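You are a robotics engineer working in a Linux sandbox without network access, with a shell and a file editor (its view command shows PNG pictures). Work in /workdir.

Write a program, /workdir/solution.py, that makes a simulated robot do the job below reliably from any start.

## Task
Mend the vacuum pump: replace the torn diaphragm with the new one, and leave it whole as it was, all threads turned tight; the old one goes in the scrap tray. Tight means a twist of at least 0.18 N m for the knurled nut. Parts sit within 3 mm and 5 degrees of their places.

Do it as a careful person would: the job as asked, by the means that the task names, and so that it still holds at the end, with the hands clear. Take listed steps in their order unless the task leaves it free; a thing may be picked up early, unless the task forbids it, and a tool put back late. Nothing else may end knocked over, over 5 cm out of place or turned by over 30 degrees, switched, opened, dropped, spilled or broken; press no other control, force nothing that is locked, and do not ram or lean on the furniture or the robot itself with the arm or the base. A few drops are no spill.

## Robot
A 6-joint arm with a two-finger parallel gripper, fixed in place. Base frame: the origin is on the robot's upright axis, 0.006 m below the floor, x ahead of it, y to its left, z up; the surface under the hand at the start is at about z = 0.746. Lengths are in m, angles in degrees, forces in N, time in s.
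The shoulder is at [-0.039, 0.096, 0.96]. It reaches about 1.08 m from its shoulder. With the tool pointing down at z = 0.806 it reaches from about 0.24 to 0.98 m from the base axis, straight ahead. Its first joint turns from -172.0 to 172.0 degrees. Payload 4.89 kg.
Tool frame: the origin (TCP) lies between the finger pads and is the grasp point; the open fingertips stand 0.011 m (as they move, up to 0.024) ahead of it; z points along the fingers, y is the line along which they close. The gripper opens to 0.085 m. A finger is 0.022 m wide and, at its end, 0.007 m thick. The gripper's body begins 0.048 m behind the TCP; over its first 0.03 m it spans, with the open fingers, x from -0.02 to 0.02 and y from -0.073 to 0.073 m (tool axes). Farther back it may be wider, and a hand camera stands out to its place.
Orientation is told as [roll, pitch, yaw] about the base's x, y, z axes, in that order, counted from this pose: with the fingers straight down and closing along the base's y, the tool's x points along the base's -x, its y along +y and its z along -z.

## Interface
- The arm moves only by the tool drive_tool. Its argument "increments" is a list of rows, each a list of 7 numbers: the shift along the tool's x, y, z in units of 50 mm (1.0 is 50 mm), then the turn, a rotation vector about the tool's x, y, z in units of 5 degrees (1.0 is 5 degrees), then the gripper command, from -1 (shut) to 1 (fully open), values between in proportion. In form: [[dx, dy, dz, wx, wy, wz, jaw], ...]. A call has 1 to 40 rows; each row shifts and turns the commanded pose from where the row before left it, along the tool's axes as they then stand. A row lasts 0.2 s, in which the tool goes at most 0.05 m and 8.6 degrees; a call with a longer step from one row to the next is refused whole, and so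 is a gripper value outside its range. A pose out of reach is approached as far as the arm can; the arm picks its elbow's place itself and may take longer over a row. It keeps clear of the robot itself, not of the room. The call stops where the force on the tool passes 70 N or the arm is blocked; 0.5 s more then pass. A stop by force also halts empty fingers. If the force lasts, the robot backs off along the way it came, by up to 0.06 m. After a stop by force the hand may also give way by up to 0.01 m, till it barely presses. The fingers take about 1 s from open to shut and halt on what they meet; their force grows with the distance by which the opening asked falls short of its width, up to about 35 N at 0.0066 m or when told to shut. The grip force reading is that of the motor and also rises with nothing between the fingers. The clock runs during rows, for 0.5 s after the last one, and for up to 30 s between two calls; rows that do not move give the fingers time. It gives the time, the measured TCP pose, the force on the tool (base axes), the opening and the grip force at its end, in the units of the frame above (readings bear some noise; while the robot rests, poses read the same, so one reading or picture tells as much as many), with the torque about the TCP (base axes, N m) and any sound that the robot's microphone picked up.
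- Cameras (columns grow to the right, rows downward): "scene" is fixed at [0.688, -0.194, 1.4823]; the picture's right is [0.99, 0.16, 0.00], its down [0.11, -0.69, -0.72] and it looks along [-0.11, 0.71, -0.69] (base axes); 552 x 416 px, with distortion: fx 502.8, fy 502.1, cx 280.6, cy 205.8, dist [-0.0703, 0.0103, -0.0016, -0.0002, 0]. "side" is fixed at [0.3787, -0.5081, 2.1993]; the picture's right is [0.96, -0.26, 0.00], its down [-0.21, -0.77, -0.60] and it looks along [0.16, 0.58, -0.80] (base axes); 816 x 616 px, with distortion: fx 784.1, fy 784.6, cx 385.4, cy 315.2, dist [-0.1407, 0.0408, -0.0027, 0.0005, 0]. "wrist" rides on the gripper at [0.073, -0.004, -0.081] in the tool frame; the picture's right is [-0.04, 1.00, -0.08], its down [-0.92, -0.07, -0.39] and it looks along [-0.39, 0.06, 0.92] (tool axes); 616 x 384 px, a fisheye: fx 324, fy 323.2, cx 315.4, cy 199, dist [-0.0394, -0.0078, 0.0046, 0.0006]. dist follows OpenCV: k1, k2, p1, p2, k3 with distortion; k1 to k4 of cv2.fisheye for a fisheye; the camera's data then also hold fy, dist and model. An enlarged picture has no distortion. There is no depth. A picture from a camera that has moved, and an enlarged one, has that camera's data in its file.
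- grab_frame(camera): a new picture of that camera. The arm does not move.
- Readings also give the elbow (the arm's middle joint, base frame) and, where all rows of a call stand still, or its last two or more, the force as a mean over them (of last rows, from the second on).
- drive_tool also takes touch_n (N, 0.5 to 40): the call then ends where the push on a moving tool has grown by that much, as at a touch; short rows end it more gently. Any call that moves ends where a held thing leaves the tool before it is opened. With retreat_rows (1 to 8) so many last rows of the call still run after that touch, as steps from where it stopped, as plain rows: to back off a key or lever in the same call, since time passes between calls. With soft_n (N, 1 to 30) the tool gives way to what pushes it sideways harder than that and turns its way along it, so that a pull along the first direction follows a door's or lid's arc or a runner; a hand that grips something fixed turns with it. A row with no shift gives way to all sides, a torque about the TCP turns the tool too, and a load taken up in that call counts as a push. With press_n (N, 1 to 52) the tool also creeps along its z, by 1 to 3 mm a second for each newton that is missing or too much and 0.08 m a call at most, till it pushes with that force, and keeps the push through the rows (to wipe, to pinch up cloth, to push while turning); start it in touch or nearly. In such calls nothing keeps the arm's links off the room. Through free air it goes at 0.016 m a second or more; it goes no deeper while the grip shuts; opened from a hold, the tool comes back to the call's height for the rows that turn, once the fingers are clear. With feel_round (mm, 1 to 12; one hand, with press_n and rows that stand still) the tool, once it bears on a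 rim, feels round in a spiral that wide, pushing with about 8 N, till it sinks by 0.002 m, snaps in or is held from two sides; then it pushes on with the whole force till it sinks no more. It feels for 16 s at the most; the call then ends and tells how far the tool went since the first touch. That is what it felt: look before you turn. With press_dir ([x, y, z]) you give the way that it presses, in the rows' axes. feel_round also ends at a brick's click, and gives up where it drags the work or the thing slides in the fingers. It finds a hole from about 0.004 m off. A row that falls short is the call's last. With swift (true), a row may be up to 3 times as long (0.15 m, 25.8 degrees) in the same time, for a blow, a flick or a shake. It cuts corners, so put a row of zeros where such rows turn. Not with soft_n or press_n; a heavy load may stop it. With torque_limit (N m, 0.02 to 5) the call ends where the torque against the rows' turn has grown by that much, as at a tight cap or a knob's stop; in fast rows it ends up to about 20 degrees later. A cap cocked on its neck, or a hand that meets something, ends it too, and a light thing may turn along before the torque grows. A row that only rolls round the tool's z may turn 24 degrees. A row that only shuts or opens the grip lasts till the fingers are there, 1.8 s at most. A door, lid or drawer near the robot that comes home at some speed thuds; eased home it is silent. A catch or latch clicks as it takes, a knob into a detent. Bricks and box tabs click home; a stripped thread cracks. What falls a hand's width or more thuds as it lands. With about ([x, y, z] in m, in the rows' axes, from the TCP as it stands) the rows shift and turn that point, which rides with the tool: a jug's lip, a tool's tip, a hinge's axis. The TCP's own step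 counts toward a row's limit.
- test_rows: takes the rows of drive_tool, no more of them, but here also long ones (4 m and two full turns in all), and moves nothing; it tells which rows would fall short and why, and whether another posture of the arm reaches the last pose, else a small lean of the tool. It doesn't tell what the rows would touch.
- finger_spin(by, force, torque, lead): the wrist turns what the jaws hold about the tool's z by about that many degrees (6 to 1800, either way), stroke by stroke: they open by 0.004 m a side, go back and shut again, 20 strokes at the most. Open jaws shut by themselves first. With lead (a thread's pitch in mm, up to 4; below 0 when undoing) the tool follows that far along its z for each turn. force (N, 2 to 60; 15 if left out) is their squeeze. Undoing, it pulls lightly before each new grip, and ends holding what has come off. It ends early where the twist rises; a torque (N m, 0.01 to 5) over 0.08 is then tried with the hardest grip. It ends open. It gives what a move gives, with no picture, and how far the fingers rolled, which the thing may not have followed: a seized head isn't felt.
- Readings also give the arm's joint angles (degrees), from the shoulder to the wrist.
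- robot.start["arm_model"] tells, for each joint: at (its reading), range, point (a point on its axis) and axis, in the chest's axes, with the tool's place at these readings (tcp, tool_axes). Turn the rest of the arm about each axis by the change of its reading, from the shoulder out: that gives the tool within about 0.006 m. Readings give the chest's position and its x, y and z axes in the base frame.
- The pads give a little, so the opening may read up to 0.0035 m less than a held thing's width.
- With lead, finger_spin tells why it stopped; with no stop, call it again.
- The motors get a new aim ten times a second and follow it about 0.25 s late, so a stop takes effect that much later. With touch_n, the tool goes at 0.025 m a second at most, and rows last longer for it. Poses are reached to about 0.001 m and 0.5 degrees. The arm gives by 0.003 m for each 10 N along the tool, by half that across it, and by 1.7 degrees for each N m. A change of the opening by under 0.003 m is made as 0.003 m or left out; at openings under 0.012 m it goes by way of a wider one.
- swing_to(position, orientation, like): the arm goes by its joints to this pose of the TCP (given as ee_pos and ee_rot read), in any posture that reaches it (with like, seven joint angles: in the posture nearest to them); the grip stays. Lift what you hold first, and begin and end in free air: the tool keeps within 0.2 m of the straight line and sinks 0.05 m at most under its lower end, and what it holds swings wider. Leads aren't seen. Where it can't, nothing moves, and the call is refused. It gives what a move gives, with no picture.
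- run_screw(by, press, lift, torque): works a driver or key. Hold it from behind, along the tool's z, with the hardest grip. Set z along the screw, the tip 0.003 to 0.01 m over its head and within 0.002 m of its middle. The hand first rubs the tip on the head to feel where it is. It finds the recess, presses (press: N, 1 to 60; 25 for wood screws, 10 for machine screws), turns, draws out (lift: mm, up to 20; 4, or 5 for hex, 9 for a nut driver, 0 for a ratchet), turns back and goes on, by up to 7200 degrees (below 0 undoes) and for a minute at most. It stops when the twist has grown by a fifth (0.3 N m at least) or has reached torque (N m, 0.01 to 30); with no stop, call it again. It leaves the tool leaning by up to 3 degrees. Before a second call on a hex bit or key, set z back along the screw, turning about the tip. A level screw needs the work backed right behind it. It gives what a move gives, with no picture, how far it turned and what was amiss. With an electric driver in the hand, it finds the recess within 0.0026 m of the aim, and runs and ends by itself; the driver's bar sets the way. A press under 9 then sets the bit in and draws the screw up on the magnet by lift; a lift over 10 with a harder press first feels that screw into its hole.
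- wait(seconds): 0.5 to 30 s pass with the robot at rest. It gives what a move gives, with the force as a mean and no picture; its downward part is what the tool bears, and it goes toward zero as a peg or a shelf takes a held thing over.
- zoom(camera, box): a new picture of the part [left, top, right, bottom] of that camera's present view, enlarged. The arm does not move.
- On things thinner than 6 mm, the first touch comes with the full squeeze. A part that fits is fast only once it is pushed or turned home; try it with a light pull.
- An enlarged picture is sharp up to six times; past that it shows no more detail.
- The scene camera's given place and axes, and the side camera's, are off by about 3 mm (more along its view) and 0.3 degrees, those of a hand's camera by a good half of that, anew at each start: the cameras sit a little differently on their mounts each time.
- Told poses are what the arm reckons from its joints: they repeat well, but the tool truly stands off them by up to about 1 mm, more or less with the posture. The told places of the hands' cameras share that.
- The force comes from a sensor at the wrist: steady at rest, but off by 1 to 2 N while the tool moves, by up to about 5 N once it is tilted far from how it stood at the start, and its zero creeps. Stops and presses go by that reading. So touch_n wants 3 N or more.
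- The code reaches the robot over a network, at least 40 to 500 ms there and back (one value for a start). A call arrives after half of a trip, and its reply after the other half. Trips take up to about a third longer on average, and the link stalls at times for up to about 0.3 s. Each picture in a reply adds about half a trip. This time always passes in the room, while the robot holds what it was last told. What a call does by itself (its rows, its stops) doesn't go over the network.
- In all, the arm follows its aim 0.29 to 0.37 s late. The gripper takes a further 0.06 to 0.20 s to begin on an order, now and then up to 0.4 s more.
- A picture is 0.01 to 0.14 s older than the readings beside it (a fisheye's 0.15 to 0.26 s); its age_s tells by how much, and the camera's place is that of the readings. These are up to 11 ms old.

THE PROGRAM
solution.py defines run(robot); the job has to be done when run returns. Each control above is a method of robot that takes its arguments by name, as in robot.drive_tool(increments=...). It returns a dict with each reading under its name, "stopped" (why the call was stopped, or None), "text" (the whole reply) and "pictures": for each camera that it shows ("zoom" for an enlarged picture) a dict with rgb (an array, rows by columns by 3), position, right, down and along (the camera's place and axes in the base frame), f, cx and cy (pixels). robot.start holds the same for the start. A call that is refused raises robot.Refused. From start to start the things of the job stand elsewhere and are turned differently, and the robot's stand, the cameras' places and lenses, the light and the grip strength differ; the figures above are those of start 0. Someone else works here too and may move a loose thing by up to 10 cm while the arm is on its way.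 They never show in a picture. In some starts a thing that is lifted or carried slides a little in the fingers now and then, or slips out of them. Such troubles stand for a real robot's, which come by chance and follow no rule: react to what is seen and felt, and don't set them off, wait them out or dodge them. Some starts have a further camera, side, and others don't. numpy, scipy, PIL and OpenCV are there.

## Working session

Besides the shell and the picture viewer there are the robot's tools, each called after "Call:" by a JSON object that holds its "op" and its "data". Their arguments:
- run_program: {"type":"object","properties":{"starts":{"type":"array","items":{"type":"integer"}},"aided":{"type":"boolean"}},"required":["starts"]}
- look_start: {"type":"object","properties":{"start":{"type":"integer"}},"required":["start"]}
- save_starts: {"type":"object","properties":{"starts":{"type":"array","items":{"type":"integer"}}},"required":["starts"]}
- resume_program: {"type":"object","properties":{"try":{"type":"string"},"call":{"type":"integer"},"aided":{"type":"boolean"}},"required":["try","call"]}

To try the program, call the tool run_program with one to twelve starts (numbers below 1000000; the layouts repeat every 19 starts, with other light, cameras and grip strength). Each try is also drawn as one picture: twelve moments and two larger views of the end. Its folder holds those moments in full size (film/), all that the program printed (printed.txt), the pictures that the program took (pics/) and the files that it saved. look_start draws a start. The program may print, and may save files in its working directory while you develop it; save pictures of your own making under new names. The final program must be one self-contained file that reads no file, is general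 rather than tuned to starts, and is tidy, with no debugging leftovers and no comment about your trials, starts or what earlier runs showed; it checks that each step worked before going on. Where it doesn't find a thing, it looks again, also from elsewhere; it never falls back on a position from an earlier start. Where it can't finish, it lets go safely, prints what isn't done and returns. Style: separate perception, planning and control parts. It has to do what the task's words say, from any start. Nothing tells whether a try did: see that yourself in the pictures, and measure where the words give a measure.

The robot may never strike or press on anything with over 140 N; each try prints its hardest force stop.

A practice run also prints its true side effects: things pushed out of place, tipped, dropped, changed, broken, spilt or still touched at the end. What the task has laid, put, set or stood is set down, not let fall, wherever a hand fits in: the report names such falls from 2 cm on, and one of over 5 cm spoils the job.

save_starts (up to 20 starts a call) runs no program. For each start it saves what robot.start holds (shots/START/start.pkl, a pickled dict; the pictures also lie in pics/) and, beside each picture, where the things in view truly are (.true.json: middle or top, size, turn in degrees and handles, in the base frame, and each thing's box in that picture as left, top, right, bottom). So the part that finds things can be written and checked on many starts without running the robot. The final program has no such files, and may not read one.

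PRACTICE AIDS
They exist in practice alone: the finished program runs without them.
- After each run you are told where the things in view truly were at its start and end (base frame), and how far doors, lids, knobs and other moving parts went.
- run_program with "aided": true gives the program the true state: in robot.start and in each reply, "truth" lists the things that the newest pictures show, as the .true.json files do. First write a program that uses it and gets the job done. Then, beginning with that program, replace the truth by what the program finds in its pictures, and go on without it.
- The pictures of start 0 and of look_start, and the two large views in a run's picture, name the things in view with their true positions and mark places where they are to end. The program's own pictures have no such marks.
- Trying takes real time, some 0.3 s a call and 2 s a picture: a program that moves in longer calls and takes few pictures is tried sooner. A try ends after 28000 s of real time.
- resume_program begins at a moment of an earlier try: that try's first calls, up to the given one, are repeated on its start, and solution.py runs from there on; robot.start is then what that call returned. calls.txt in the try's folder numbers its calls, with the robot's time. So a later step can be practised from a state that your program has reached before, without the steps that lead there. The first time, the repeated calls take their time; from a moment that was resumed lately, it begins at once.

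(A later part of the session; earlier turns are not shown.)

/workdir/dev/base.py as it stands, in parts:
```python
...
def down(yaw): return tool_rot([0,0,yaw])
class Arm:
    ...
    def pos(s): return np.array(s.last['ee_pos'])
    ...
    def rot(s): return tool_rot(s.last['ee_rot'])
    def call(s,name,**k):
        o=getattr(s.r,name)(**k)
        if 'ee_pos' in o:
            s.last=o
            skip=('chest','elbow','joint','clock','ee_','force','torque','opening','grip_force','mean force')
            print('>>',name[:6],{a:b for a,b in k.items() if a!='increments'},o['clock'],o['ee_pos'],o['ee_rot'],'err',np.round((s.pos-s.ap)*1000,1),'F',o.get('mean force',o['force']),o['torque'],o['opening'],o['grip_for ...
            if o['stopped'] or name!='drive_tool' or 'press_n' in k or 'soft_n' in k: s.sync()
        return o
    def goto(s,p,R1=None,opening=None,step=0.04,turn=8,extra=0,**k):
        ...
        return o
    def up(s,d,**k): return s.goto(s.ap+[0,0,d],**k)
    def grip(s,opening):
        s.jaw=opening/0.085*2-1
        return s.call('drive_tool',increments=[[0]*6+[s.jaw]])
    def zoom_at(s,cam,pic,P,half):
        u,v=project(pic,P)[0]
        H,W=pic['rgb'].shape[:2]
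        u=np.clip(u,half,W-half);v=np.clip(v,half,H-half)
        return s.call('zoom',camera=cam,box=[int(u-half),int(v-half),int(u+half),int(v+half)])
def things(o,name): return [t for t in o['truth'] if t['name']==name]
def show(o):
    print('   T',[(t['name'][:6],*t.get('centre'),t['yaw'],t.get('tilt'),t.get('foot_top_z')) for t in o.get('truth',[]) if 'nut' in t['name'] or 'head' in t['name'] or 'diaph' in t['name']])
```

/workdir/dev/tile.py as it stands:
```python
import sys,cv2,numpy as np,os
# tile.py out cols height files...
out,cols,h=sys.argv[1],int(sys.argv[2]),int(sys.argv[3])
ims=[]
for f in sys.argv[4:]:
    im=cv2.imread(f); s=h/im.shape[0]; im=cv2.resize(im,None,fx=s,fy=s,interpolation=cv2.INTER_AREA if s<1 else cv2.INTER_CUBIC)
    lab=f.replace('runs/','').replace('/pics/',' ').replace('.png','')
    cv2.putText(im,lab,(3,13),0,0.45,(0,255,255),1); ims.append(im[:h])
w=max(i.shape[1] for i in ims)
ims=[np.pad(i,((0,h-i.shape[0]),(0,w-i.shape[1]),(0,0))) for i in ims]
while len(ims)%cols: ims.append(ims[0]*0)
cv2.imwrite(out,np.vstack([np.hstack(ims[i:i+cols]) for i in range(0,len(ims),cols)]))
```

View /workdir/dev/t.png

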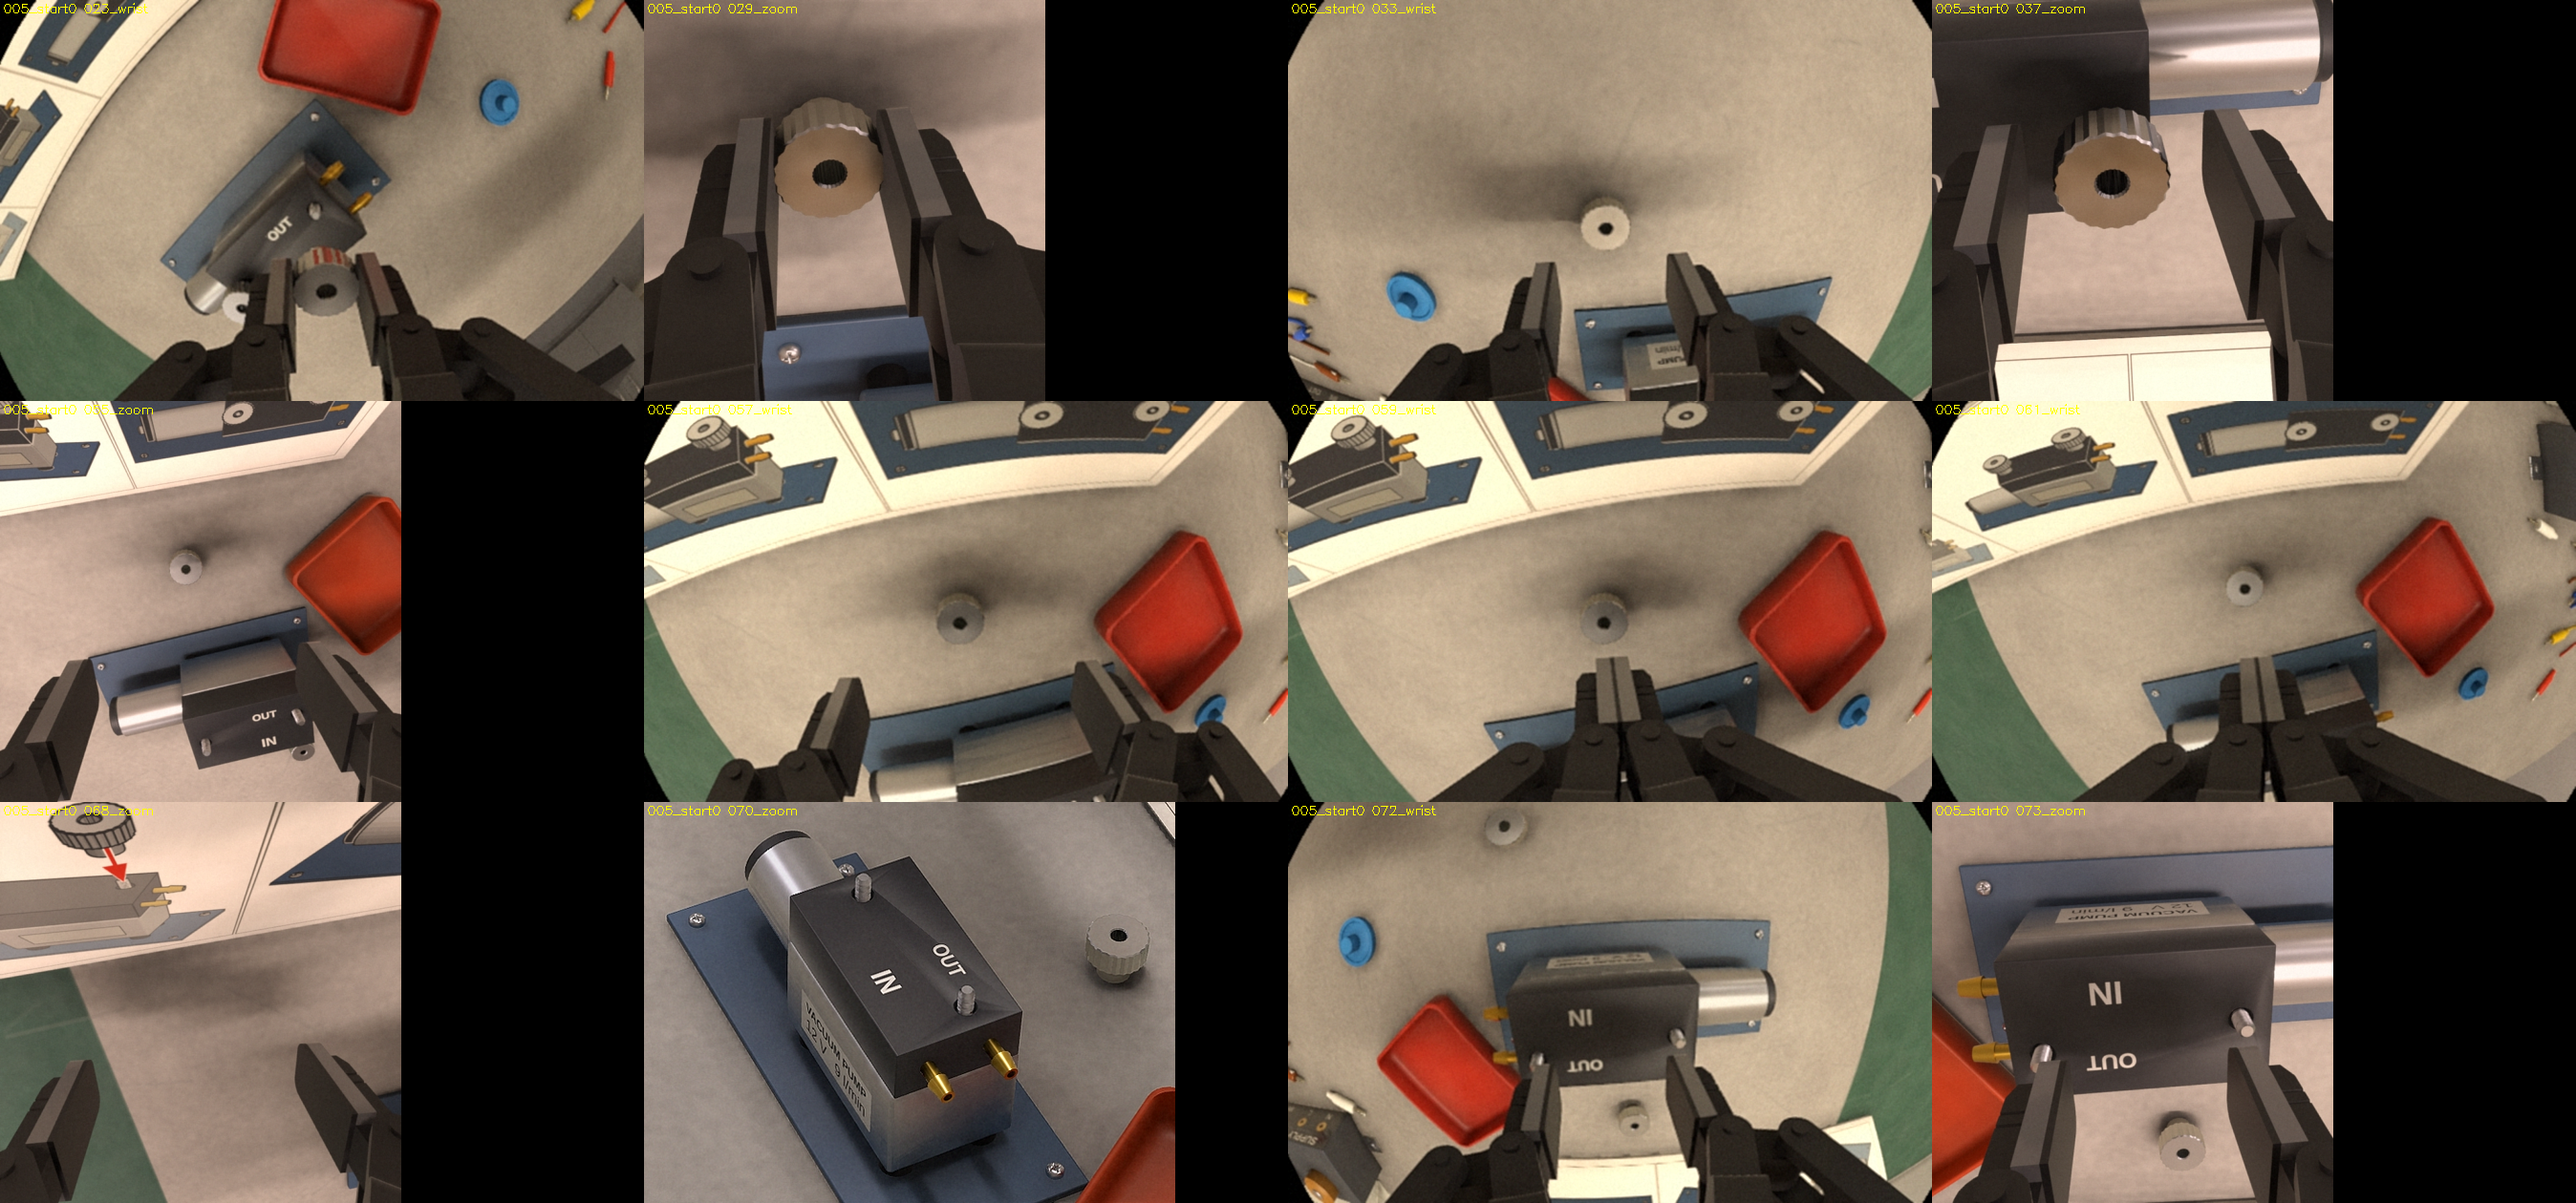

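```bash
cd /workdir; grep -n "506.6" runs/005_start0/calls.txt; python3 - <<'E'
s=open('dev/base.py').read()
s=s.replace("    def up(s,d","""    def turn(s,yaw):
        j=s.last['joint angles']; cur=j[0]-j[6]
        n=int(abs(yaw-cur)//120)+1
        for i in range(1,n+1): s.goto(s.ap,cur+(yaw-cur)*i/n)
    def up(s,d""")
s=s.replace("'F',o.get('mean force',o['force']),o['torque'],o['opening'],o['grip_force'],'j6',o['joint angles'][6],","'F',*o['force'],'T',*o['torque'],'op',o['opening'],o['grip_force'],").replace("o['clock'],o['ee_pos'],o['ee_rot'],'err',np.round((s.pos-s.ap)*1000,1),","o['clock'],*o['ee_pos'],'R',*o['ee_rot'],")
open('dev/base.py','w').write(s)
E
cat > dev/e1.py <<'E'
def run(robot):
    a=Arm(robot); s=robot.start
    o=a.call('grab_frame',camera='scene'); sc=o['pictures']['scene']
    hy=-56; ex=np.array([np.cos(np.radians(hy)),np.sin(np.radians(hy)),0]); ey=np.cross([0,0,1],ex)
    c=np.array([0.648,0.423,0])-0.0075*ex; Z=np.array([0,0,1.])
    a.turn(34)
    p2=c-0.11*ey-0.03*ex
    a.goto(p2+0.9*Z); a.goto(p2+0.79*Z); a.goto(p2+0.77*Z,touch_n=3,step=0.002)
    a.grip(0.04); a.up(0.12)
    a.goto(c+0.89*Z,-56,opening=0.075)
    a.call('zoom',camera='wrist',box=[150,40,480,370])
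    a.goto(c+0.829*Z)
    a.grip(0); show(a.call('grab_frame',camera='wrist'))
    a.up(0.05,touch_n=15); show(a.call('zoom',camera='wrist',box=[150,54,480,384]))
    p3=c-0.19*ey
    a.goto(p3+0.89*Z); a.goto(p3+0.785*Z); a.goto(p3+0.76*Z,touch_n=3,step=0.002)
    a.grip(0.075); a.up(0.05); show(a.call('zoom',camera='wrist',box=[150,40,480,370])); a.up(0.08)
    a.zoom_at('scene',sc,c+0.8*Z,40)
    a.goto(c+0.87*Z+0.03*ey,34,opening=0.04)
    o=a.call('grab_frame',camera='wrist'); print([t for t in o['truth'] if 'torn' in t['name'] or 'pump'==t['name']])
    a.zoom_at('wrist',o['pictures']['wrist'],c+0.8*Z,120)
E
cat dev/base.py dev/e1.py > solution.py
```

```text
34:34 506.6 s drive_tool
```

Call:
{"op": "resume_program", "data": {"try": "005_start0", "call": 34, "aided": true}}

```text
start 0: the program ran to its end; ended at 552 s after 26 calls; force stops 0; side effects: none; picture: runs/006_start0/film.png
truly, at the start (base frame, m): new diaphragm middle [0.702, 0.244, 0.756], turned 89.0 degrees; pump head middle [0.648, 0.423, 0.812], turned -56.0 degrees; knurled nut middle [0.625, 0.457, 0.835], turned -172.0 degrees; knurled nut middle [0.669, 0.406, 0.834], turned -56.0 degrees; scrap tray top [0.761, 0.364, 0.75], turned 67.0 degrees
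truly, at the end (base frame, m): new diaphragm middle [0.702, 0.244, 0.756], turned 89.0 degrees; pump head middle [0.49, 0.317, 0.758], turned -56.0 degrees; knurled nut middle [0.536, 0.393, 0.757], turned 12.0 degrees; knurled nut middle [0.581, 0.326, 0.757], turned -54.0 degrees; torn diaphragm middle [0.644, 0.429, 0.803], turned -56.0 degrees; scrap tray top [0.761, 0.364, 0.75], turned 67.0 degrees; scrap tray middle [0.761, 0.364, 0.758], turned 67.0 degrees; pump leaflet middle [0.81, 0.663, 0.882], turned -60.0 degrees; white banana plug middle [0.88, 0.259, 0.752], turned 100.0 degrees; yellow banana plug middle [0.794, 0.129, 0.752], turned 123.0 degrees; red banana plug middle [0.728, 0.087, 0.752], turned 166.0 degrees; brown banana plug middle [0.905, 0.163, 0.752], turned 106.0 degrees; blue banana plug middle [0.858, 0.124, 0.752], turned 145.0 degrees
as much as was asked; the commanded pose now lies on the row's line, as far along as the tool got
>> drive_ {} 520.9 0.5363 0.3923 0.7789 R -0.1 0.0 34.2 F 0.3 0.2 -0.1 T -0.01 0.05 -0.01 op 0.0404 0.1 
>> drive_ {} 522.6 0.536 0.3922 0.8988 R -0.1 0.0 34.2 F 0.2 0.2 0.3 T -0.04 0.02 -0.02 op 0.0404 0.1 
>> drive_ {} 526.0 0.6437 0.429 0.8897 R -0.3 0.2 -55.9 F 0.3 -0.1 -0.3 T 0.01 0.08 -0.01 op 0.0756 0.0 
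>> drive_ {} 528.1 0.6438 0.4292 0.8289 R -0.3 0.2 -56.3 F 1.0 -0.9 0.2 T 0.15 0.16 -0.01 op 0.0756 0.1 
>> drive_ {} 530.6 0.644 0.429 0.8289 R -0.2 0.2 -56.3 F 1.1 -1.0 0.2 T 0.16 0.18 -0.02 op 0.0504 34.2 
   T [('new di', 0.702, 0.244, 0.756, 89.0, 0, [0.745, 0.767]), ('pump h', 0.648, 0.423, 0.812, -56.0, 0, [0.8, 0.824]), ('knurle', 0.536, 0.393, 0.757, 12.0, 0, [0.746, 0.767]), ('knurle', 0.581, 0.326, 0.757, -54.0, 0, [0.746, 0.767])]
>> drive_ {'touch_n': 15} 534.3 0.6435 0.4288 0.8788 R -0.2 0.2 -56.3 F 1.0 0.2 -1.5 T -0.03 0.16 -0.03 op 0.0504 34.7 
   T [('new di', 0.702, 0.244, 0.756, 89.0, 0, [0.745, 0.767]), ('pump h', 0.648, 0.423, 0.862, -56.0, 0, [0.851, 0.874]), ('knurle', 0.536, 0.393, 0.757, 12.0, 0, [0.746, 0.767]), ('knurle', 0.581, 0.326, 0.757, -54.0, 0, [0.746, 0.767])]
>> drive_ {} 536.9 0.486 0.3228 0.8902 R -0.2 0.2 -56.3 F 0.9 -0.1 -1.9 T 0.01 0.14 -0.01 op 0.0504 34.1 
>> drive_ {} 538.6 0.486 0.323 0.7855 R -0.2 0.2 -56.3 F 1.3 -0.3 -1.5 T 0.05 0.2 -0.01 op 0.0504 34.2 
>> drive_ {'touch_n': 3} 541.1 0.4857 0.3228 0.7746 R -0.2 0.2 -56.4 F 1.5 -0.7 0.1 T 0.12 0.23 -0.01 op 0.0504 34.4 stopped in row 8: the force on the tool changed by as much as was asked; the commanded pose now lies on the row's line, as far along as the tool got
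>> drive_ {} 543.0 0.4857 0.3228 0.7746 R -0.2 0.2 -56.3 F 1.2 -0.5 -0.1 T 0.06 0.2 0.0 op 0.0756 0.1 
>> drive_ {} 544.4 0.4854 0.3227 0.8245 R -0.2 0.2 -56.3 F 0.7 0.1 -0.8 T 0.02 0.12 -0.03 op 0.0756 0.0 
   T [('new di', 0.702, 0.244, 0.756, 89.0, 0, [0.745, 0.767]), ('pump h', 0.49, 0.317, 0.758, -56.0, 0, [0.746, 0.769]), ('knurle', 0.536, 0.393, 0.757, 12.0, 0, [0.746, 0.767]), ('knurle', 0.581, 0.326, 0.757, -54.0, 0, [0.746, 0.767])]
>> drive_ {} 546.5 0.4861 0.3229 0.9047 R -0.1 0.2 -56.3 F 0.9 -0.1 0.2 T 0.01 0.16 -0.03 op 0.0756 0.1 
>> drive_ {} 550.5 0.6685 0.4473 0.8709 R -0.1 -0.2 34.4 F 0.2 -0.1 -0.1 T 0.03 0.01 -0.03 op 0.0396 0.2 
[{'name': 'torn diaphragm', 'centre': [0.644, 0.429, 0.803], 'size': [0.039, 0.039, 0.019], 'yaw': -56.0, 'tilt': 0, 'foot_top_z': [0.793, 0.814]}]
```

```bash
cd /workdir; d=$(ls -d runs/* | tail -1); cut -c1-250 $d/printed.txt | sed -n '5,17p';  python3 dev/tile.py dev/t.png 3 480 $(ls $d/pics/*_zoom.png $d/pics/*_wrist.png | tail -7 | sed 6d)
```

```text
>> drive_ {'touch_n': 3} 519.2 0.5363 0.3923 0.779 R -0.1 0.0 34.2 F 0.4 0.4 0.4 T -0.03 0.04 -0.01 op 0.0224 34.7 stopped in row 9: the force on the tool changed by as much as was asked; the commanded pose now lies on the row's line, as far along as
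>> drive_ {} 520.9 0.5363 0.3923 0.7789 R -0.1 0.0 34.2 F 0.3 0.2 -0.1 T -0.01 0.05 -0.01 op 0.0404 0.1 
>> drive_ {} 522.6 0.536 0.3922 0.8988 R -0.1 0.0 34.2 F 0.2 0.2 0.3 T -0.04 0.02 -0.02 op 0.0404 0.1 
>> drive_ {} 526.0 0.6437 0.429 0.8897 R -0.3 0.2 -55.9 F 0.3 -0.1 -0.3 T 0.01 0.08 -0.01 op 0.0756 0.0 
>> drive_ {} 528.1 0.6438 0.4292 0.8289 R -0.3 0.2 -56.3 F 1.0 -0.9 0.2 T 0.15 0.16 -0.01 op 0.0756 0.1 
>> drive_ {} 530.6 0.644 0.429 0.8289 R -0.2 0.2 -56.3 F 1.1 -1.0 0.2 T 0.16 0.18 -0.02 op 0.0504 34.2 
   T [('new di', 0.702, 0.244, 0.756, 89.0, 0, [0.745, 0.767]), ('pump h', 0.648, 0.423, 0.812, -56.0, 0, [0.8, 0.824]), ('knurle', 0.536, 0.393, 0.757, 12.0, 0, [0.746, 0.767]), ('knurle', 0.581, 0.326, 0.757, -54.0, 0, [0.746, 0.767])]
>> drive_ {'touch_n': 15} 534.3 0.6435 0.4288 0.8788 R -0.2 0.2 -56.3 F 1.0 0.2 -1.5 T -0.03 0.16 -0.03 op 0.0504 34.7 
   T [('new di', 0.702, 0.244, 0.756, 89.0, 0, [0.745, 0.767]), ('pump h', 0.648, 0.423, 0.862, -56.0, 0, [0.851, 0.874]), ('knurle', 0.536, 0.393, 0.757, 12.0, 0, [0.746, 0.767]), ('knurle', 0.581, 0.326, 0.757, -54.0, 0, [0.746, 0.767])]
>> drive_ {} 536.9 0.486 0.3228 0.8902 R -0.2 0.2 -56.3 F 0.9 -0.1 -1.9 T 0.01 0.14 -0.01 op 0.0504 34.1 
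>> drive_ {} 538.6 0.486 0.323 0.7855 R -0.2 0.2 -56.3 F 1.3 -0.3 -1.5 T 0.05 0.2 -0.01 op 0.0504 34.2 
>> drive_ {'touch_n': 3} 541.1 0.4857 0.3228 0.7746 R -0.2 0.2 -56.4 F 1.5 -0.7 0.1 T 0.12 0.23 -0.01 op 0.0504 34.4 stopped in row 8: the force on the tool changed by as much as was asked; the commanded pose now lies on the row's line, as far along 
>> drive_ {} 543.0 0.4857 0.3228 0.7746 R -0.2 0.2 -56.3 F 1.2 -0.5 -0.1 T 0.06 0.2 0.0 op 0.0756 0.1 
```

View /workdir/dev/t.png

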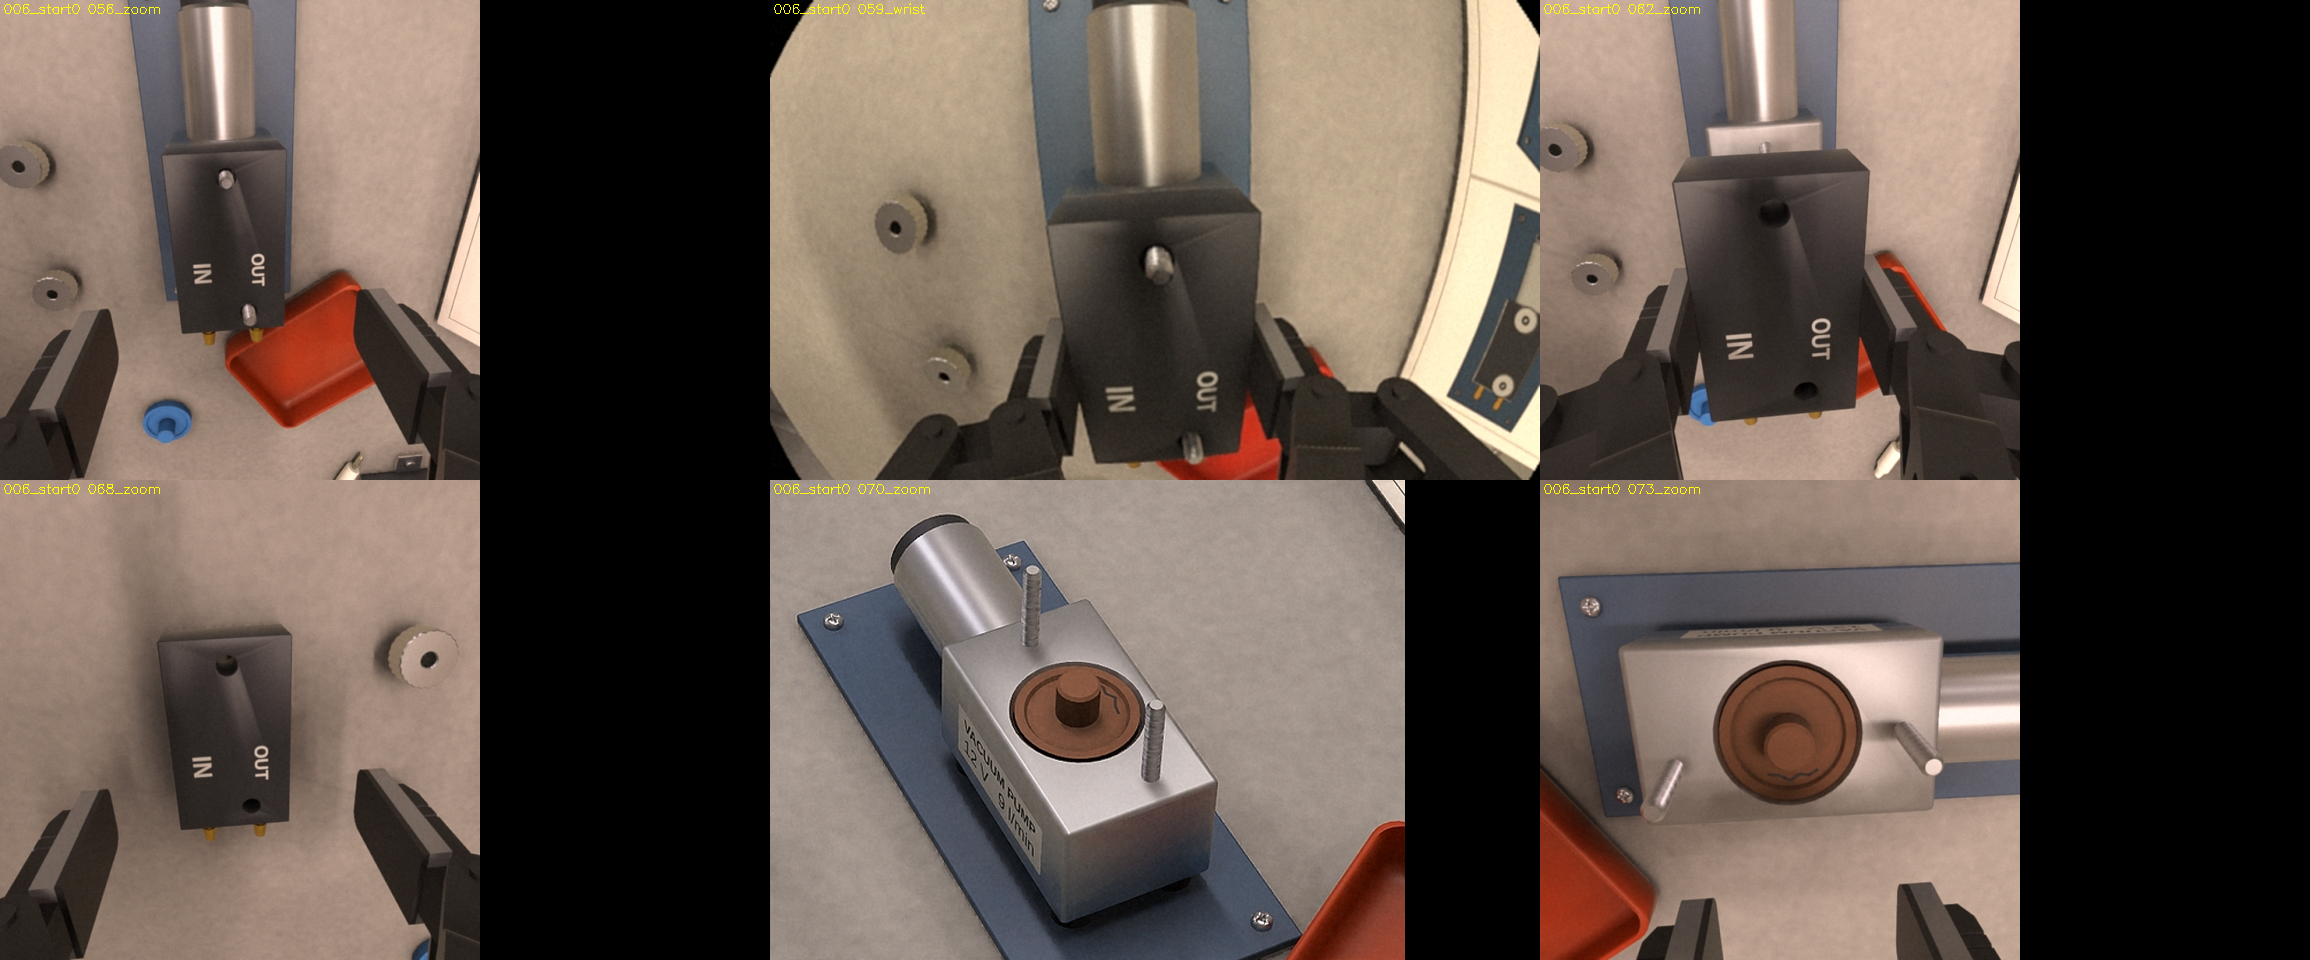

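```bash
cd /workdir; tail -3 runs/006_start0/calls.txt
cat > dev/e1.py <<'E'
def run(robot):
    a=Arm(robot); s=robot.start
    o=a.call('grab_frame',camera='scene'); sc=o['pictures']['scene']
    hy=-56; ex=np.array([np.cos(np.radians(hy)),np.sin(np.radians(hy)),0]); ey=np.cross([0,0,1],ex)
    c=np.array([0.648,0.423,0])-0.0075*ex; Z=np.array([0,0,1.])
    B=[220,180,420,380]
    a.goto(c+0.88*Z,-56,opening=0.026); a.goto(c+0.827*Z,touch_n=5)
    a.grip(0); a.up(0.05,touch_n=30); show(a.call('zoom',camera='wrist',box=B))
    t=np.array([0.761,0.364,0]); a.goto(t+0.88*Z,0); a.goto(t+0.8*Z); a.goto(t+0.775*Z,touch_n=3,step=0.002)
    a.grip(0.026); a.up(0.08); show(a.call('zoom',camera='wrist',box=[150,40,480,370]))
    d=np.array([0.702,0.244,0]); a.goto(d+0.85*Z,-56); a.goto(d+0.78*Z,touch_n=5)
    a.grip(0); a.up(0.1); show(a.call('zoom',camera='wrist',box=B))
    a.goto(c+0.88*Z); a.goto(c+0.84*Z); a.goto(c+0.82*Z,touch_n=3,step=0.002)
    a.grip(0.026); a.up(0.06); show(a.call('zoom',camera='wrist',box=[150,40,480,370]))
    h=np.array([0.4857,0.3228,0]); a.goto(h+0.89*Z,opening=0.075); a.goto(h+0.7746*Z); a.grip(0); a.up(0.11)
    a.goto(c+0.885*Z); a.goto(c+0.868*Z); a.goto(c+0.82*Z,touch_n=4,step=0.002)
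    a.grip(0.075); a.up(0.07); show(a.call('zoom',camera='wrist',box=[150,40,480,370]))
    n=np.array([0.5813,0.3261,0]); a.goto(n+0.9*Z,34,opening=0.04); a.goto(n+0.778*Z); a.grip(0); a.up(0.1)
    st=np.array([0.669,0.406,0]); a.goto(st+0.88*Z); a.goto(st+0.872*Z)
    a.goto(st+0.85*Z,touch_n=3,step=0.001); show(a.call('zoom',camera='wrist',box=B))
    for i in range(6):
        o=a.call('finger_spin',by=1800,lead=1.0,torque=0.25); show(o)
        if o['stopped']: break
E
sed -i "s/print('   T',\[(t\['name'\]\[:6\],\*t.get('centre'),t\['yaw'\],t.get('tilt'),t.get('foot_top_z'))/print('   T',*['%s %.3f %.3f %.3f y%d t%d |'%(t['name'][:4],*t.get('centre'),t['yaw'],t.get('tilt'))/" dev/base.py
sed -i "s/if not l.startswith(skip)))/if not l.startswith(skip))[:200].replace('the force on the tool changed by as much as was asked; the commanded pose now lies on the row\\\\'s line, as far along as the tool got','TOUCH'))/" dev/base.py
cat dev/base.py dev/e1.py > solution.py; python3 -c "import solution"; grep -n "TOUCH\|'   T'" dev/base.py | cut -c1-100
```

```text
58 550.5 s drive_tool
59 550.9 s grab_frame
60 551.5 s zoom
36:            print('>>',name[:6],{a:b for a,b in k.items() if a!='increments'},o['clock'],*o['ee_p
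71:    print('   T',*['%s %.3f %.3f %.3f y%d t%d |'%(t['name'][:4],*t.get('centre'),t['yaw'],t.get('
```

Call:
{"op": "resume_program", "data": {"try": "006_start0", "call": 58, "aided": true}}

```text
start 0: the program ran to its end; ended at 823 s after 44 calls; force stops 0; side effects: none; picture: runs/007_start0/film.png
truly, at the start (base frame, m): new diaphragm middle [0.702, 0.244, 0.756], turned 89.0 degrees; pump head middle [0.648, 0.423, 0.812], turned -56.0 degrees; knurled nut middle [0.625, 0.457, 0.835], turned -172.0 degrees; knurled nut middle [0.669, 0.406, 0.834], turned -56.0 degrees; scrap tray top [0.761, 0.364, 0.75], turned 67.0 degrees
truly, at the end (base frame, m): new diaphragm middle [0.644, 0.43, 0.803], turned 89.0 degrees; pump head middle [0.649, 0.423, 0.812], turned -56.0 degrees; knurled nut middle [0.536, 0.393, 0.757], turned 12.0 degrees; knurled nut middle [0.669, 0.406, 0.834], turned -134.0 degrees; torn diaphragm middle [0.76, 0.364, 0.76], turned 0.0 degrees; scrap tray top [0.761, 0.364, 0.75], turned 67.0 degrees; scrap tray middle [0.761, 0.364, 0.758], turned 67.0 degrees; white banana plug middle [0.88, 0.259, 0.752], turned 100.0 degrees; pump leaflet middle [0.81, 0.663, 0.882], turned -60.0 degrees; yellow banana plug middle [0.794, 0.129, 0.752], turned 123.0 degrees; red banana plug middle [0.728, 0.087, 0.752], turned 166.0 degrees; brown banana plug middle [0.905, 0.163, 0.752], turned 106.0 degrees; blue banana plug middle [0.858, 0.124, 0.752], turned 145.0 degrees
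1 0.8288 R 0.1 0.0 -56.2 F 0.2 -0.4 0.7 T 0.03 0.06 -0.02 op 0.0504 34.7 stopped in row 24: TOUCH
>> drive_ {} 613.4 0.6446 0.4291 0.8288 R 0.1 -0.1 -56.2 F 0.6 -0.7 -0.1 T 0.1 0.1 -0.02 op 0.0756 0.0 
>> drive_ {} 614.9 0.6449 0.4293 0.8986 R 0.1 -0.1 -56.2 F 0.9 -0.5 -1.1 T 0.05 0.14 -0.04 op 0.0756 0.0 
   T new  0.644 0.430 0.803 y89 t0 | pump 0.649 0.423 0.812 y-56 t0 | knur 0.536 0.393 0.757 y12 t0 | knur 0.581 0.326 0.757 y-54 t0 | torn 0.760 0.364 0.760 y0 t0 |
>> drive_ {} 618.9 0.5815 0.3262 0.9002 R 0.0 -0.1 34.1 F 0.9 0.2 -0.4 T -0.01 0.12 -0.04 op 0.0396 0.2 
>> drive_ {} 620.8 0.5807 0.3263 0.7777 R 0.0 0.0 34.0 F 1.0 -0.1 0.9 T 0.02 0.18 -0.04 op 0.0396 0.0 
>> drive_ {} 622.6 0.5807 0.3263 0.7779 R 0.0 -0.1 34.0 F 1.1 -0.3 0.9 T 0.05 0.19 -0.03 op 0.024 35.0 
>> drive_ {} 624.3 0.5806 0.3262 0.8784 R 0.0 -0.1 34.0 F 0.6 -0.4 -0.2 T 0.07 0.11 -0.04 op 0.024 35.4 
>> drive_ {} 626.1 0.6687 0.4058 0.8794 R 0.0 -0.1 34.0 F -0.1 -0.7 0.0 T 0.09 -0.01 -0.03 op 0.024 35.3 
>> drive_ {} 627.3 0.6688 0.4059 0.8715 R 0.0 0.0 34.0 F 1.4 -0.5 0.2 T 0.07 0.2 -0.03 op 0.024 34.7 
>> drive_ {'touch_n': 3} 630.5 0.6688 0.4056 0.8621 R 0.0 0.0 34.0 F 0.4 -0.5 0.4 T 0.01 0.13 -0.02 op 0.024 34.8 stopped in row 11: TOUCH
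   T new  0.644 0.430 0.803 y89 t0 | pump 0.649 0.423 0.812 y-56 t0 | knur 0.536 0.393 0.757 y12 t0 | knur 0.669 0.406 0.841 y-54 t0 | torn 0.760 0.364 0.760 y0 t0 |
>> finger {'by': 1800, 'lead': 1.0, 'torque': 0.25} 696.1 0.669 0.4056 0.8604 R -0.1 0.1 -125.6 F 0.7 -0.6 0.4 T 0.08 0.09 -0.04 op 0.036 0.0 fingers rolled: 1060.0 ; strokes: 7
   T new  0.644 0.430 0.803 y89 t0 | pump 0.649 0.423 0.812 y-56 t0 | knur 0.536 0.393 0.757 y12 t0 | knur 0.669 0.406 0.838 y-33 t0 | torn 0.760 0.364 0.760 y0 t0 |
>> finger {'by': 1800, 'lead': 1.0, 'torque': 0.25} 760.8 0.6684 0.4057 0.8594 R 0.7 -0.3 -125.4 F 0.6 -0.1 -0.2 T 0.0 0.09 -0.03 op 0.036 0.1 fingers rolled: 900.0 ; strokes: 6
   T new  0.644 0.430 0.803 y89 t0 | pump 0.649 0.423 0.812 y-56 t0 | knur 0.536 0.393 0.757 y12 t0 | knur 0.669 0.406 0.836 y147 t0 | torn 0.760 0.364 0.760 y0 t0 |
>> finger {'by': 1800, 'lead': 1.0, 'torque': 0.25} 823.1 0.6694 0.4058 0.8577 R -0.6 -0.5 -20.7 F 0.6 -0.6 0.2 T 0.07 0.1 -0.03 op 0.0364 0.1 fingers rolled: 648.0 ; strokes: 6 ; stopped: the twist at the wrist rose to the torque asked for
   T new  0.644 0.430 0.803 y89 t0 | pump 0.649 0.423 0.812 y-56 t0 | knur 0.536 0.393 0.757 y12 t0 | knur 0.669 0.406 0.834 y-134 t0 | torn 0.760 0.364 0.760 y0 t0 |
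```

```bash
cd /workdir; d=$(ls -d runs/* | tail -1); cut -c1-290 $d/printed.txt | grep -v "drive_ {} .* 0.[0-9] $" | head -24;  python3 dev/tile.py dev/t.png 3 400 $(ls $d/pics/*_zoom.png | tail -6)
```

```text
>> drive_ {'touch_n': 5} 557.7 0.6435 0.4285 0.8272 R 0.1 0.1 -56.1 F 1.4 0.1 -0.3 T 0.01 0.21 -0.01 op 0.0256 0.1 
>> drive_ {} 559.6 0.6435 0.4287 0.8273 R 0.1 0.1 -56.1 F 1.7 0.5 -0.1 T 0.02 0.14 -0.01 op 0.0128 34.7 
>> drive_ {'touch_n': 30} 562.6 0.6431 0.4287 0.8769 R 0.1 0.1 -56.1 F 0.8 -0.4 -1.4 T 0.05 0.13 -0.03 op 0.0128 34.5 
   T new  0.702 0.244 0.756 y89 t0 | pump 0.490 0.317 0.758 y-56 t0 | knur 0.536 0.393 0.757 y12 t0 | knur 0.581 0.326 0.757 y-54 t0 | torn 0.643 0.429 0.853 y-56 t0 |
>> drive_ {} 565.7 0.7611 0.363 0.8797 R 0.0 -0.2 -0.4 F 0.7 -0.9 -1.2 T 0.12 0.08 0.0 op 0.0128 34.9 
>> drive_ {} 567.1 0.7609 0.3631 0.8003 R 0.0 0.1 0.1 F 0.6 -1.1 -0.3 T 0.15 0.09 -0.04 op 0.0128 34.7 
>> drive_ {'touch_n': 3} 570.4 0.7606 0.363 0.7835 R 0.0 0.1 0.1 F 0.9 0.3 0.2 T -0.03 0.09 -0.01 op 0.0128 35.4 stopped in row 12: TOUCH
   T new  0.702 0.244 0.756 y89 t0 | pump 0.490 0.317 0.758 y-56 t0 | knur 0.536 0.393 0.757 y12 t0 | knur 0.581 0.326 0.757 y-54 t0 | torn 0.760 0.364 0.760 y0 t0 |
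>> drive_ {'touch_n': 5} 580.9 0.7015 0.2447 0.7799 R 0.1 -0.1 -56.2 F 0.7 -0.4 0.4 T 0.07 0.1 -0.03 op 0.0264 0.0 
>> drive_ {} 582.5 0.7015 0.2447 0.7799 R 0.1 -0.1 -56.2 F 0.8 -0.6 0.7 T 0.09 0.1 -0.03 op 0.0132 35.1 
>> drive_ {} 584.2 0.7011 0.2447 0.8801 R 0.1 -0.1 -56.2 F 0.5 -0.1 -0.9 T 0.01 0.09 -0.01 op 0.0132 34.7 
   T new  0.701 0.244 0.856 y89 t0 | pump 0.490 0.317 0.758 y-56 t0 | knur 0.536 0.393 0.757 y12 t0 | knur 0.581 0.326 0.757 y-54 t0 | torn 0.760 0.364 0.760 y0 t0 |
>> drive_ {} 586.9 0.6434 0.4302 0.8797 R 0.1 -0.1 -56.2 F 1.2 -1.1 -0.6 T 0.16 0.18 -0.03 op 0.0132 34.6 
>> drive_ {} 588.3 0.6446 0.4298 0.8395 R 0.1 -0.1 -56.2 F 0.6 -0.7 -0.6 T 0.11 0.11 -0.01 op 0.0132 35.1 
>> drive_ {'touch_n': 3} 591.0 0.6438 0.43 0.8277 R 0.1 -0.1 -56.2 F 0.6 0.2 -0.3 T -0.03 0.09 -0.02 op 0.0132 35.0 stopped in row 9: TOUCH
   T new  0.644 0.430 0.803 y89 t0 | pump 0.490 0.317 0.758 y-56 t0 | knur 0.536 0.393 0.757 y12 t0 | knur 0.581 0.326 0.757 y-54 t0 | torn 0.760 0.364 0.760 y0 t0 |
>> drive_ {} 601.0 0.4857 0.3226 0.7747 R 0.1 -0.1 -56.2 F 1.1 -0.7 0.2 T 0.09 0.13 -0.01 op 0.0504 34.4 
>> drive_ {} 602.7 0.4863 0.3229 0.8853 R 0.1 -0.1 -56.2 F 0.7 -0.2 -1.4 T 0.03 0.11 -0.03 op 0.0504 34.1 
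>> drive_ {} 604.7 0.6445 0.4295 0.8854 R 0.0 -0.1 -56.1 F 1.0 -1.0 -0.6 T 0.14 0.12 -0.02 op 0.0504 34.3 
>> drive_ {} 606.1 0.6448 0.429 0.8685 R 0.1 -0.1 -56.2 F 0.5 -0.1 -0.7 T 0.0 0.05 -0.03 op 0.0504 34.5 
>> drive_ {'touch_n': 4} 611.8 0.6447 0.4291 0.8288 R 0.1 0.0 -56.2 F 0.2 -0.4 0.7 T 0.03 0.06 -0.02 op 0.0504 34.7 stopped in row 24: TOUCH
   T new  0.644 0.430 0.803 y89 t0 | pump 0.649 0.423 0.812 y-56 t0 | knur 0.536 0.393 0.757 y12 t0 | knur 0.581 0.326 0.757 y-54 t0 | torn 0.760 0.364 0.760 y0 t0 |
>> drive_ {} 622.6 0.5807 0.3263 0.7779 R 0.0 -0.1 34.0 F 1.1 -0.3 0.9 T 0.05 0.19 -0.03 op 0.024 35.0 
>> drive_ {} 624.3 0.5806 0.3262 0.8784 R 0.0 -0.1 34.0 F 0.6 -0.4 -0.2 T 0.07 0.11 -0.04 op 0.024 35.4 
```

View /workdir/dev/t.png

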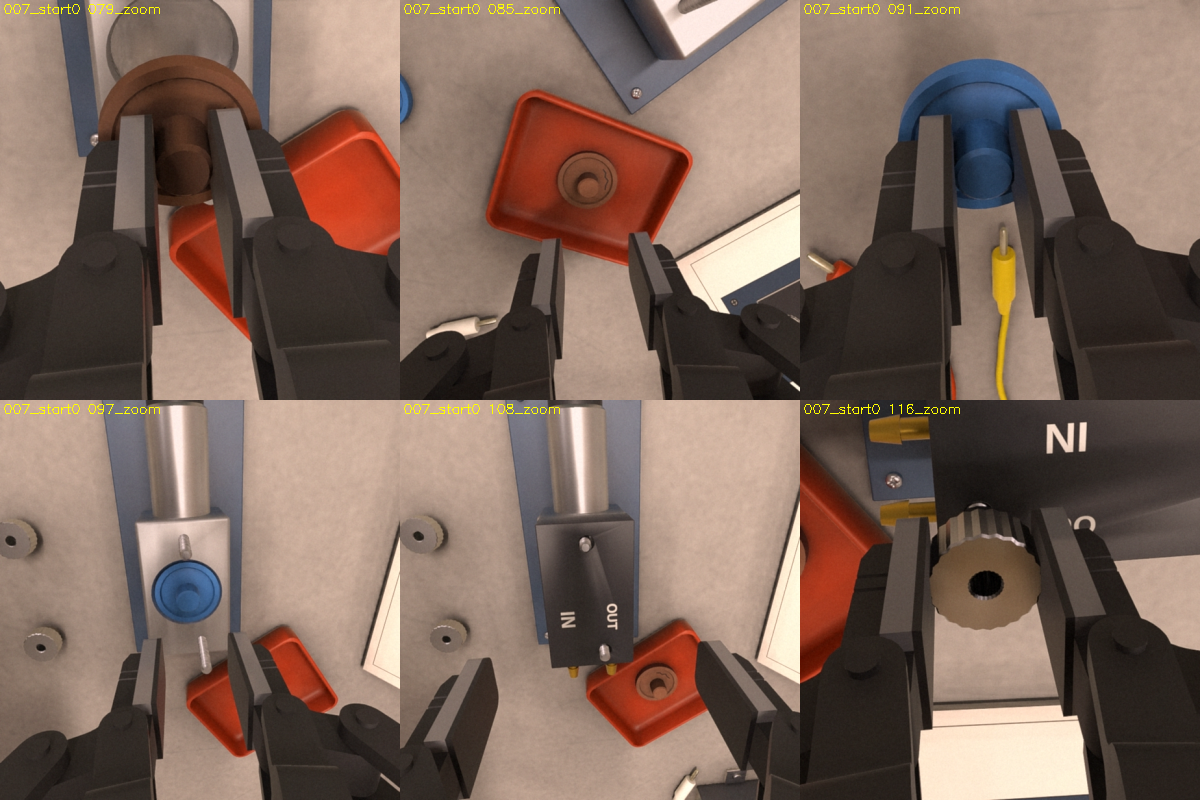

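```bash
cd /workdir; cat >> dev/base.py <<'E'
class Rec:
    def __init__(s,a): s.a=a; s.data=[]; w=a.r.start['pictures']['wrist']; s.w=w; R=a.rot; s.cp=R.T@(w['position']-a.pos); s.cR=np.array([w['right'],w['down'],w['along']])@R
    def cam(s):
        R=s.a.rot; A=s.cR@R.T
        return dict(s.w,position=s.a.pos+R@s.cp,right=A[0],down=A[1],along=A[2])
    def keep(s,tag,o):
        pic=dict(list(o['pictures'].values())[0]); pic['rgb']=cv2.imencode('.png',pic['rgb'])[1]
        s.data.append(dict(tag=tag,pic=pic,truth=o.get('truth'),read={k:v for k,v in s.a.last.items() if k not in('pictures','truth')})); return o
    def grab(s,tag,cam='wrist'): return s.keep(tag,s.a.call('grab_frame',camera=cam))
    def zoom(s,tag,P,rad):
        c=s.cam(); half=min(190,c['f']*np.arctan(rad/np.linalg.norm(c['position']-P)))
        return s.keep(tag,s.a.zoom_at('wrist',c,P,half))
    def save(s): pickle.dump(s.data,open('data.pkl','wb'))
Z=np.array([0,0,1.])
E
cat > dev/e1.py <<'E'
def run(robot):
    a=Arm(robot); s=robot.start; r=Rec(a)
    head=things(s,'pump head')[0]; hy=head['yaw']; ex=np.array([np.cos(np.radians(hy)),np.sin(np.radians(hy)),0]); ey=np.cross([0,0,1],ex)
    c=np.array(head['centre'])-0.0075*ex; c[2]=head['foot_top_z'][1]
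    d=np.array(things(s,'new diaphragm')[0]['centre']); tr=np.array(things(s,'scrap tray')[0]['top'])
    log=[]
    a.goto([*a.ap[:2],1.09]); a.goto([*c[:2],1.09]-0.06*ey,hy+90,extra=2)
    r.grab('survey'); r.grab('scene2','scene'); r.zoom('survey_zoom',c-0.03*Z,0.16)
    for k,dy in enumerate((90,180,0)):
        a.turn(hy+dy)
        a.goto(c+0.085*Z-0.02*down(hy+dy)[:,0],hy+dy,extra=2); r.zoom('pump%d'%k,c+0.01*Z,0.068)
    a.goto(c+0.2*Z,hy+90)
    a.goto([*tr[:2],c[2]+0.16],extra=2); r.zoom('tray',tr,0.11)
    a.goto([*d[:2],c[2]+0.16],extra=2,opening=0.03); r.grab('dia_wide'); o=r.zoom('dia_far',d,0.06)
    d0=d.copy()
    for k in range(4):
        t=things(a.last,'new diaphragm')[0]; d=np.array(t['centre'])
        if t['tilt']>5: break
        a.goto(d+0.08*Z,opening=0.03,extra=2); o=r.zoom('dia_near',d,0.04)
        t=things(o,'new diaphragm')
        if not t: t=things(r.grab('lost'),'new diaphragm')
        d=np.array(t[0]['centre']); log.append(('at',np.round((d-d0)*1000).tolist()))
        a.goto(d+0.08*Z); a.goto(d+0.024*Z,touch_n=6); a.grip(0)
        def rel(o):
            t=things(o,'new diaphragm')
            if t: log.append((*np.round(a.rot.T@(np.array(t[0]['centre'])-a.pos)*1000).tolist(),t[0]['tilt'],o['opening'],o['stopped']))
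        rel(a.last)
        for p in (d+0.13*Z,d+0.13*Z-0.1*ey,d+0.13*Z,d+0.035*Z):
            o=a.goto(p,extra=1); rel(o)
            if o['opening']<0.005 or o['stopped']: break
        r.zoom('dia_held',a.pos-0.025*Z,0.03)
        if o['opening']<0.005 or o['stopped']:
            a.grip(0.085); a.goto([*a.pos[:2],0.9],extra=3); r.grab('dropped'); r.zoom('dropped',[*a.pos[:2],0.75],0.1); rel(a.last); continue
        a.goto(d+0.015*Z,touch_n=3,step=0.002); a.grip(0.03); a.up(0.05); d0=d
    r.save()
    print('#'*3000)
    print(str(log).replace('.0,',',').replace(', None','').replace(' ',''))
E
cat dev/base.py dev/e1.py > solution.py; python3 -c "import solution"; sed -i "s/print('#'\*3000)/print(' '*3000)/" solution.py
```

```text
(no output)
```

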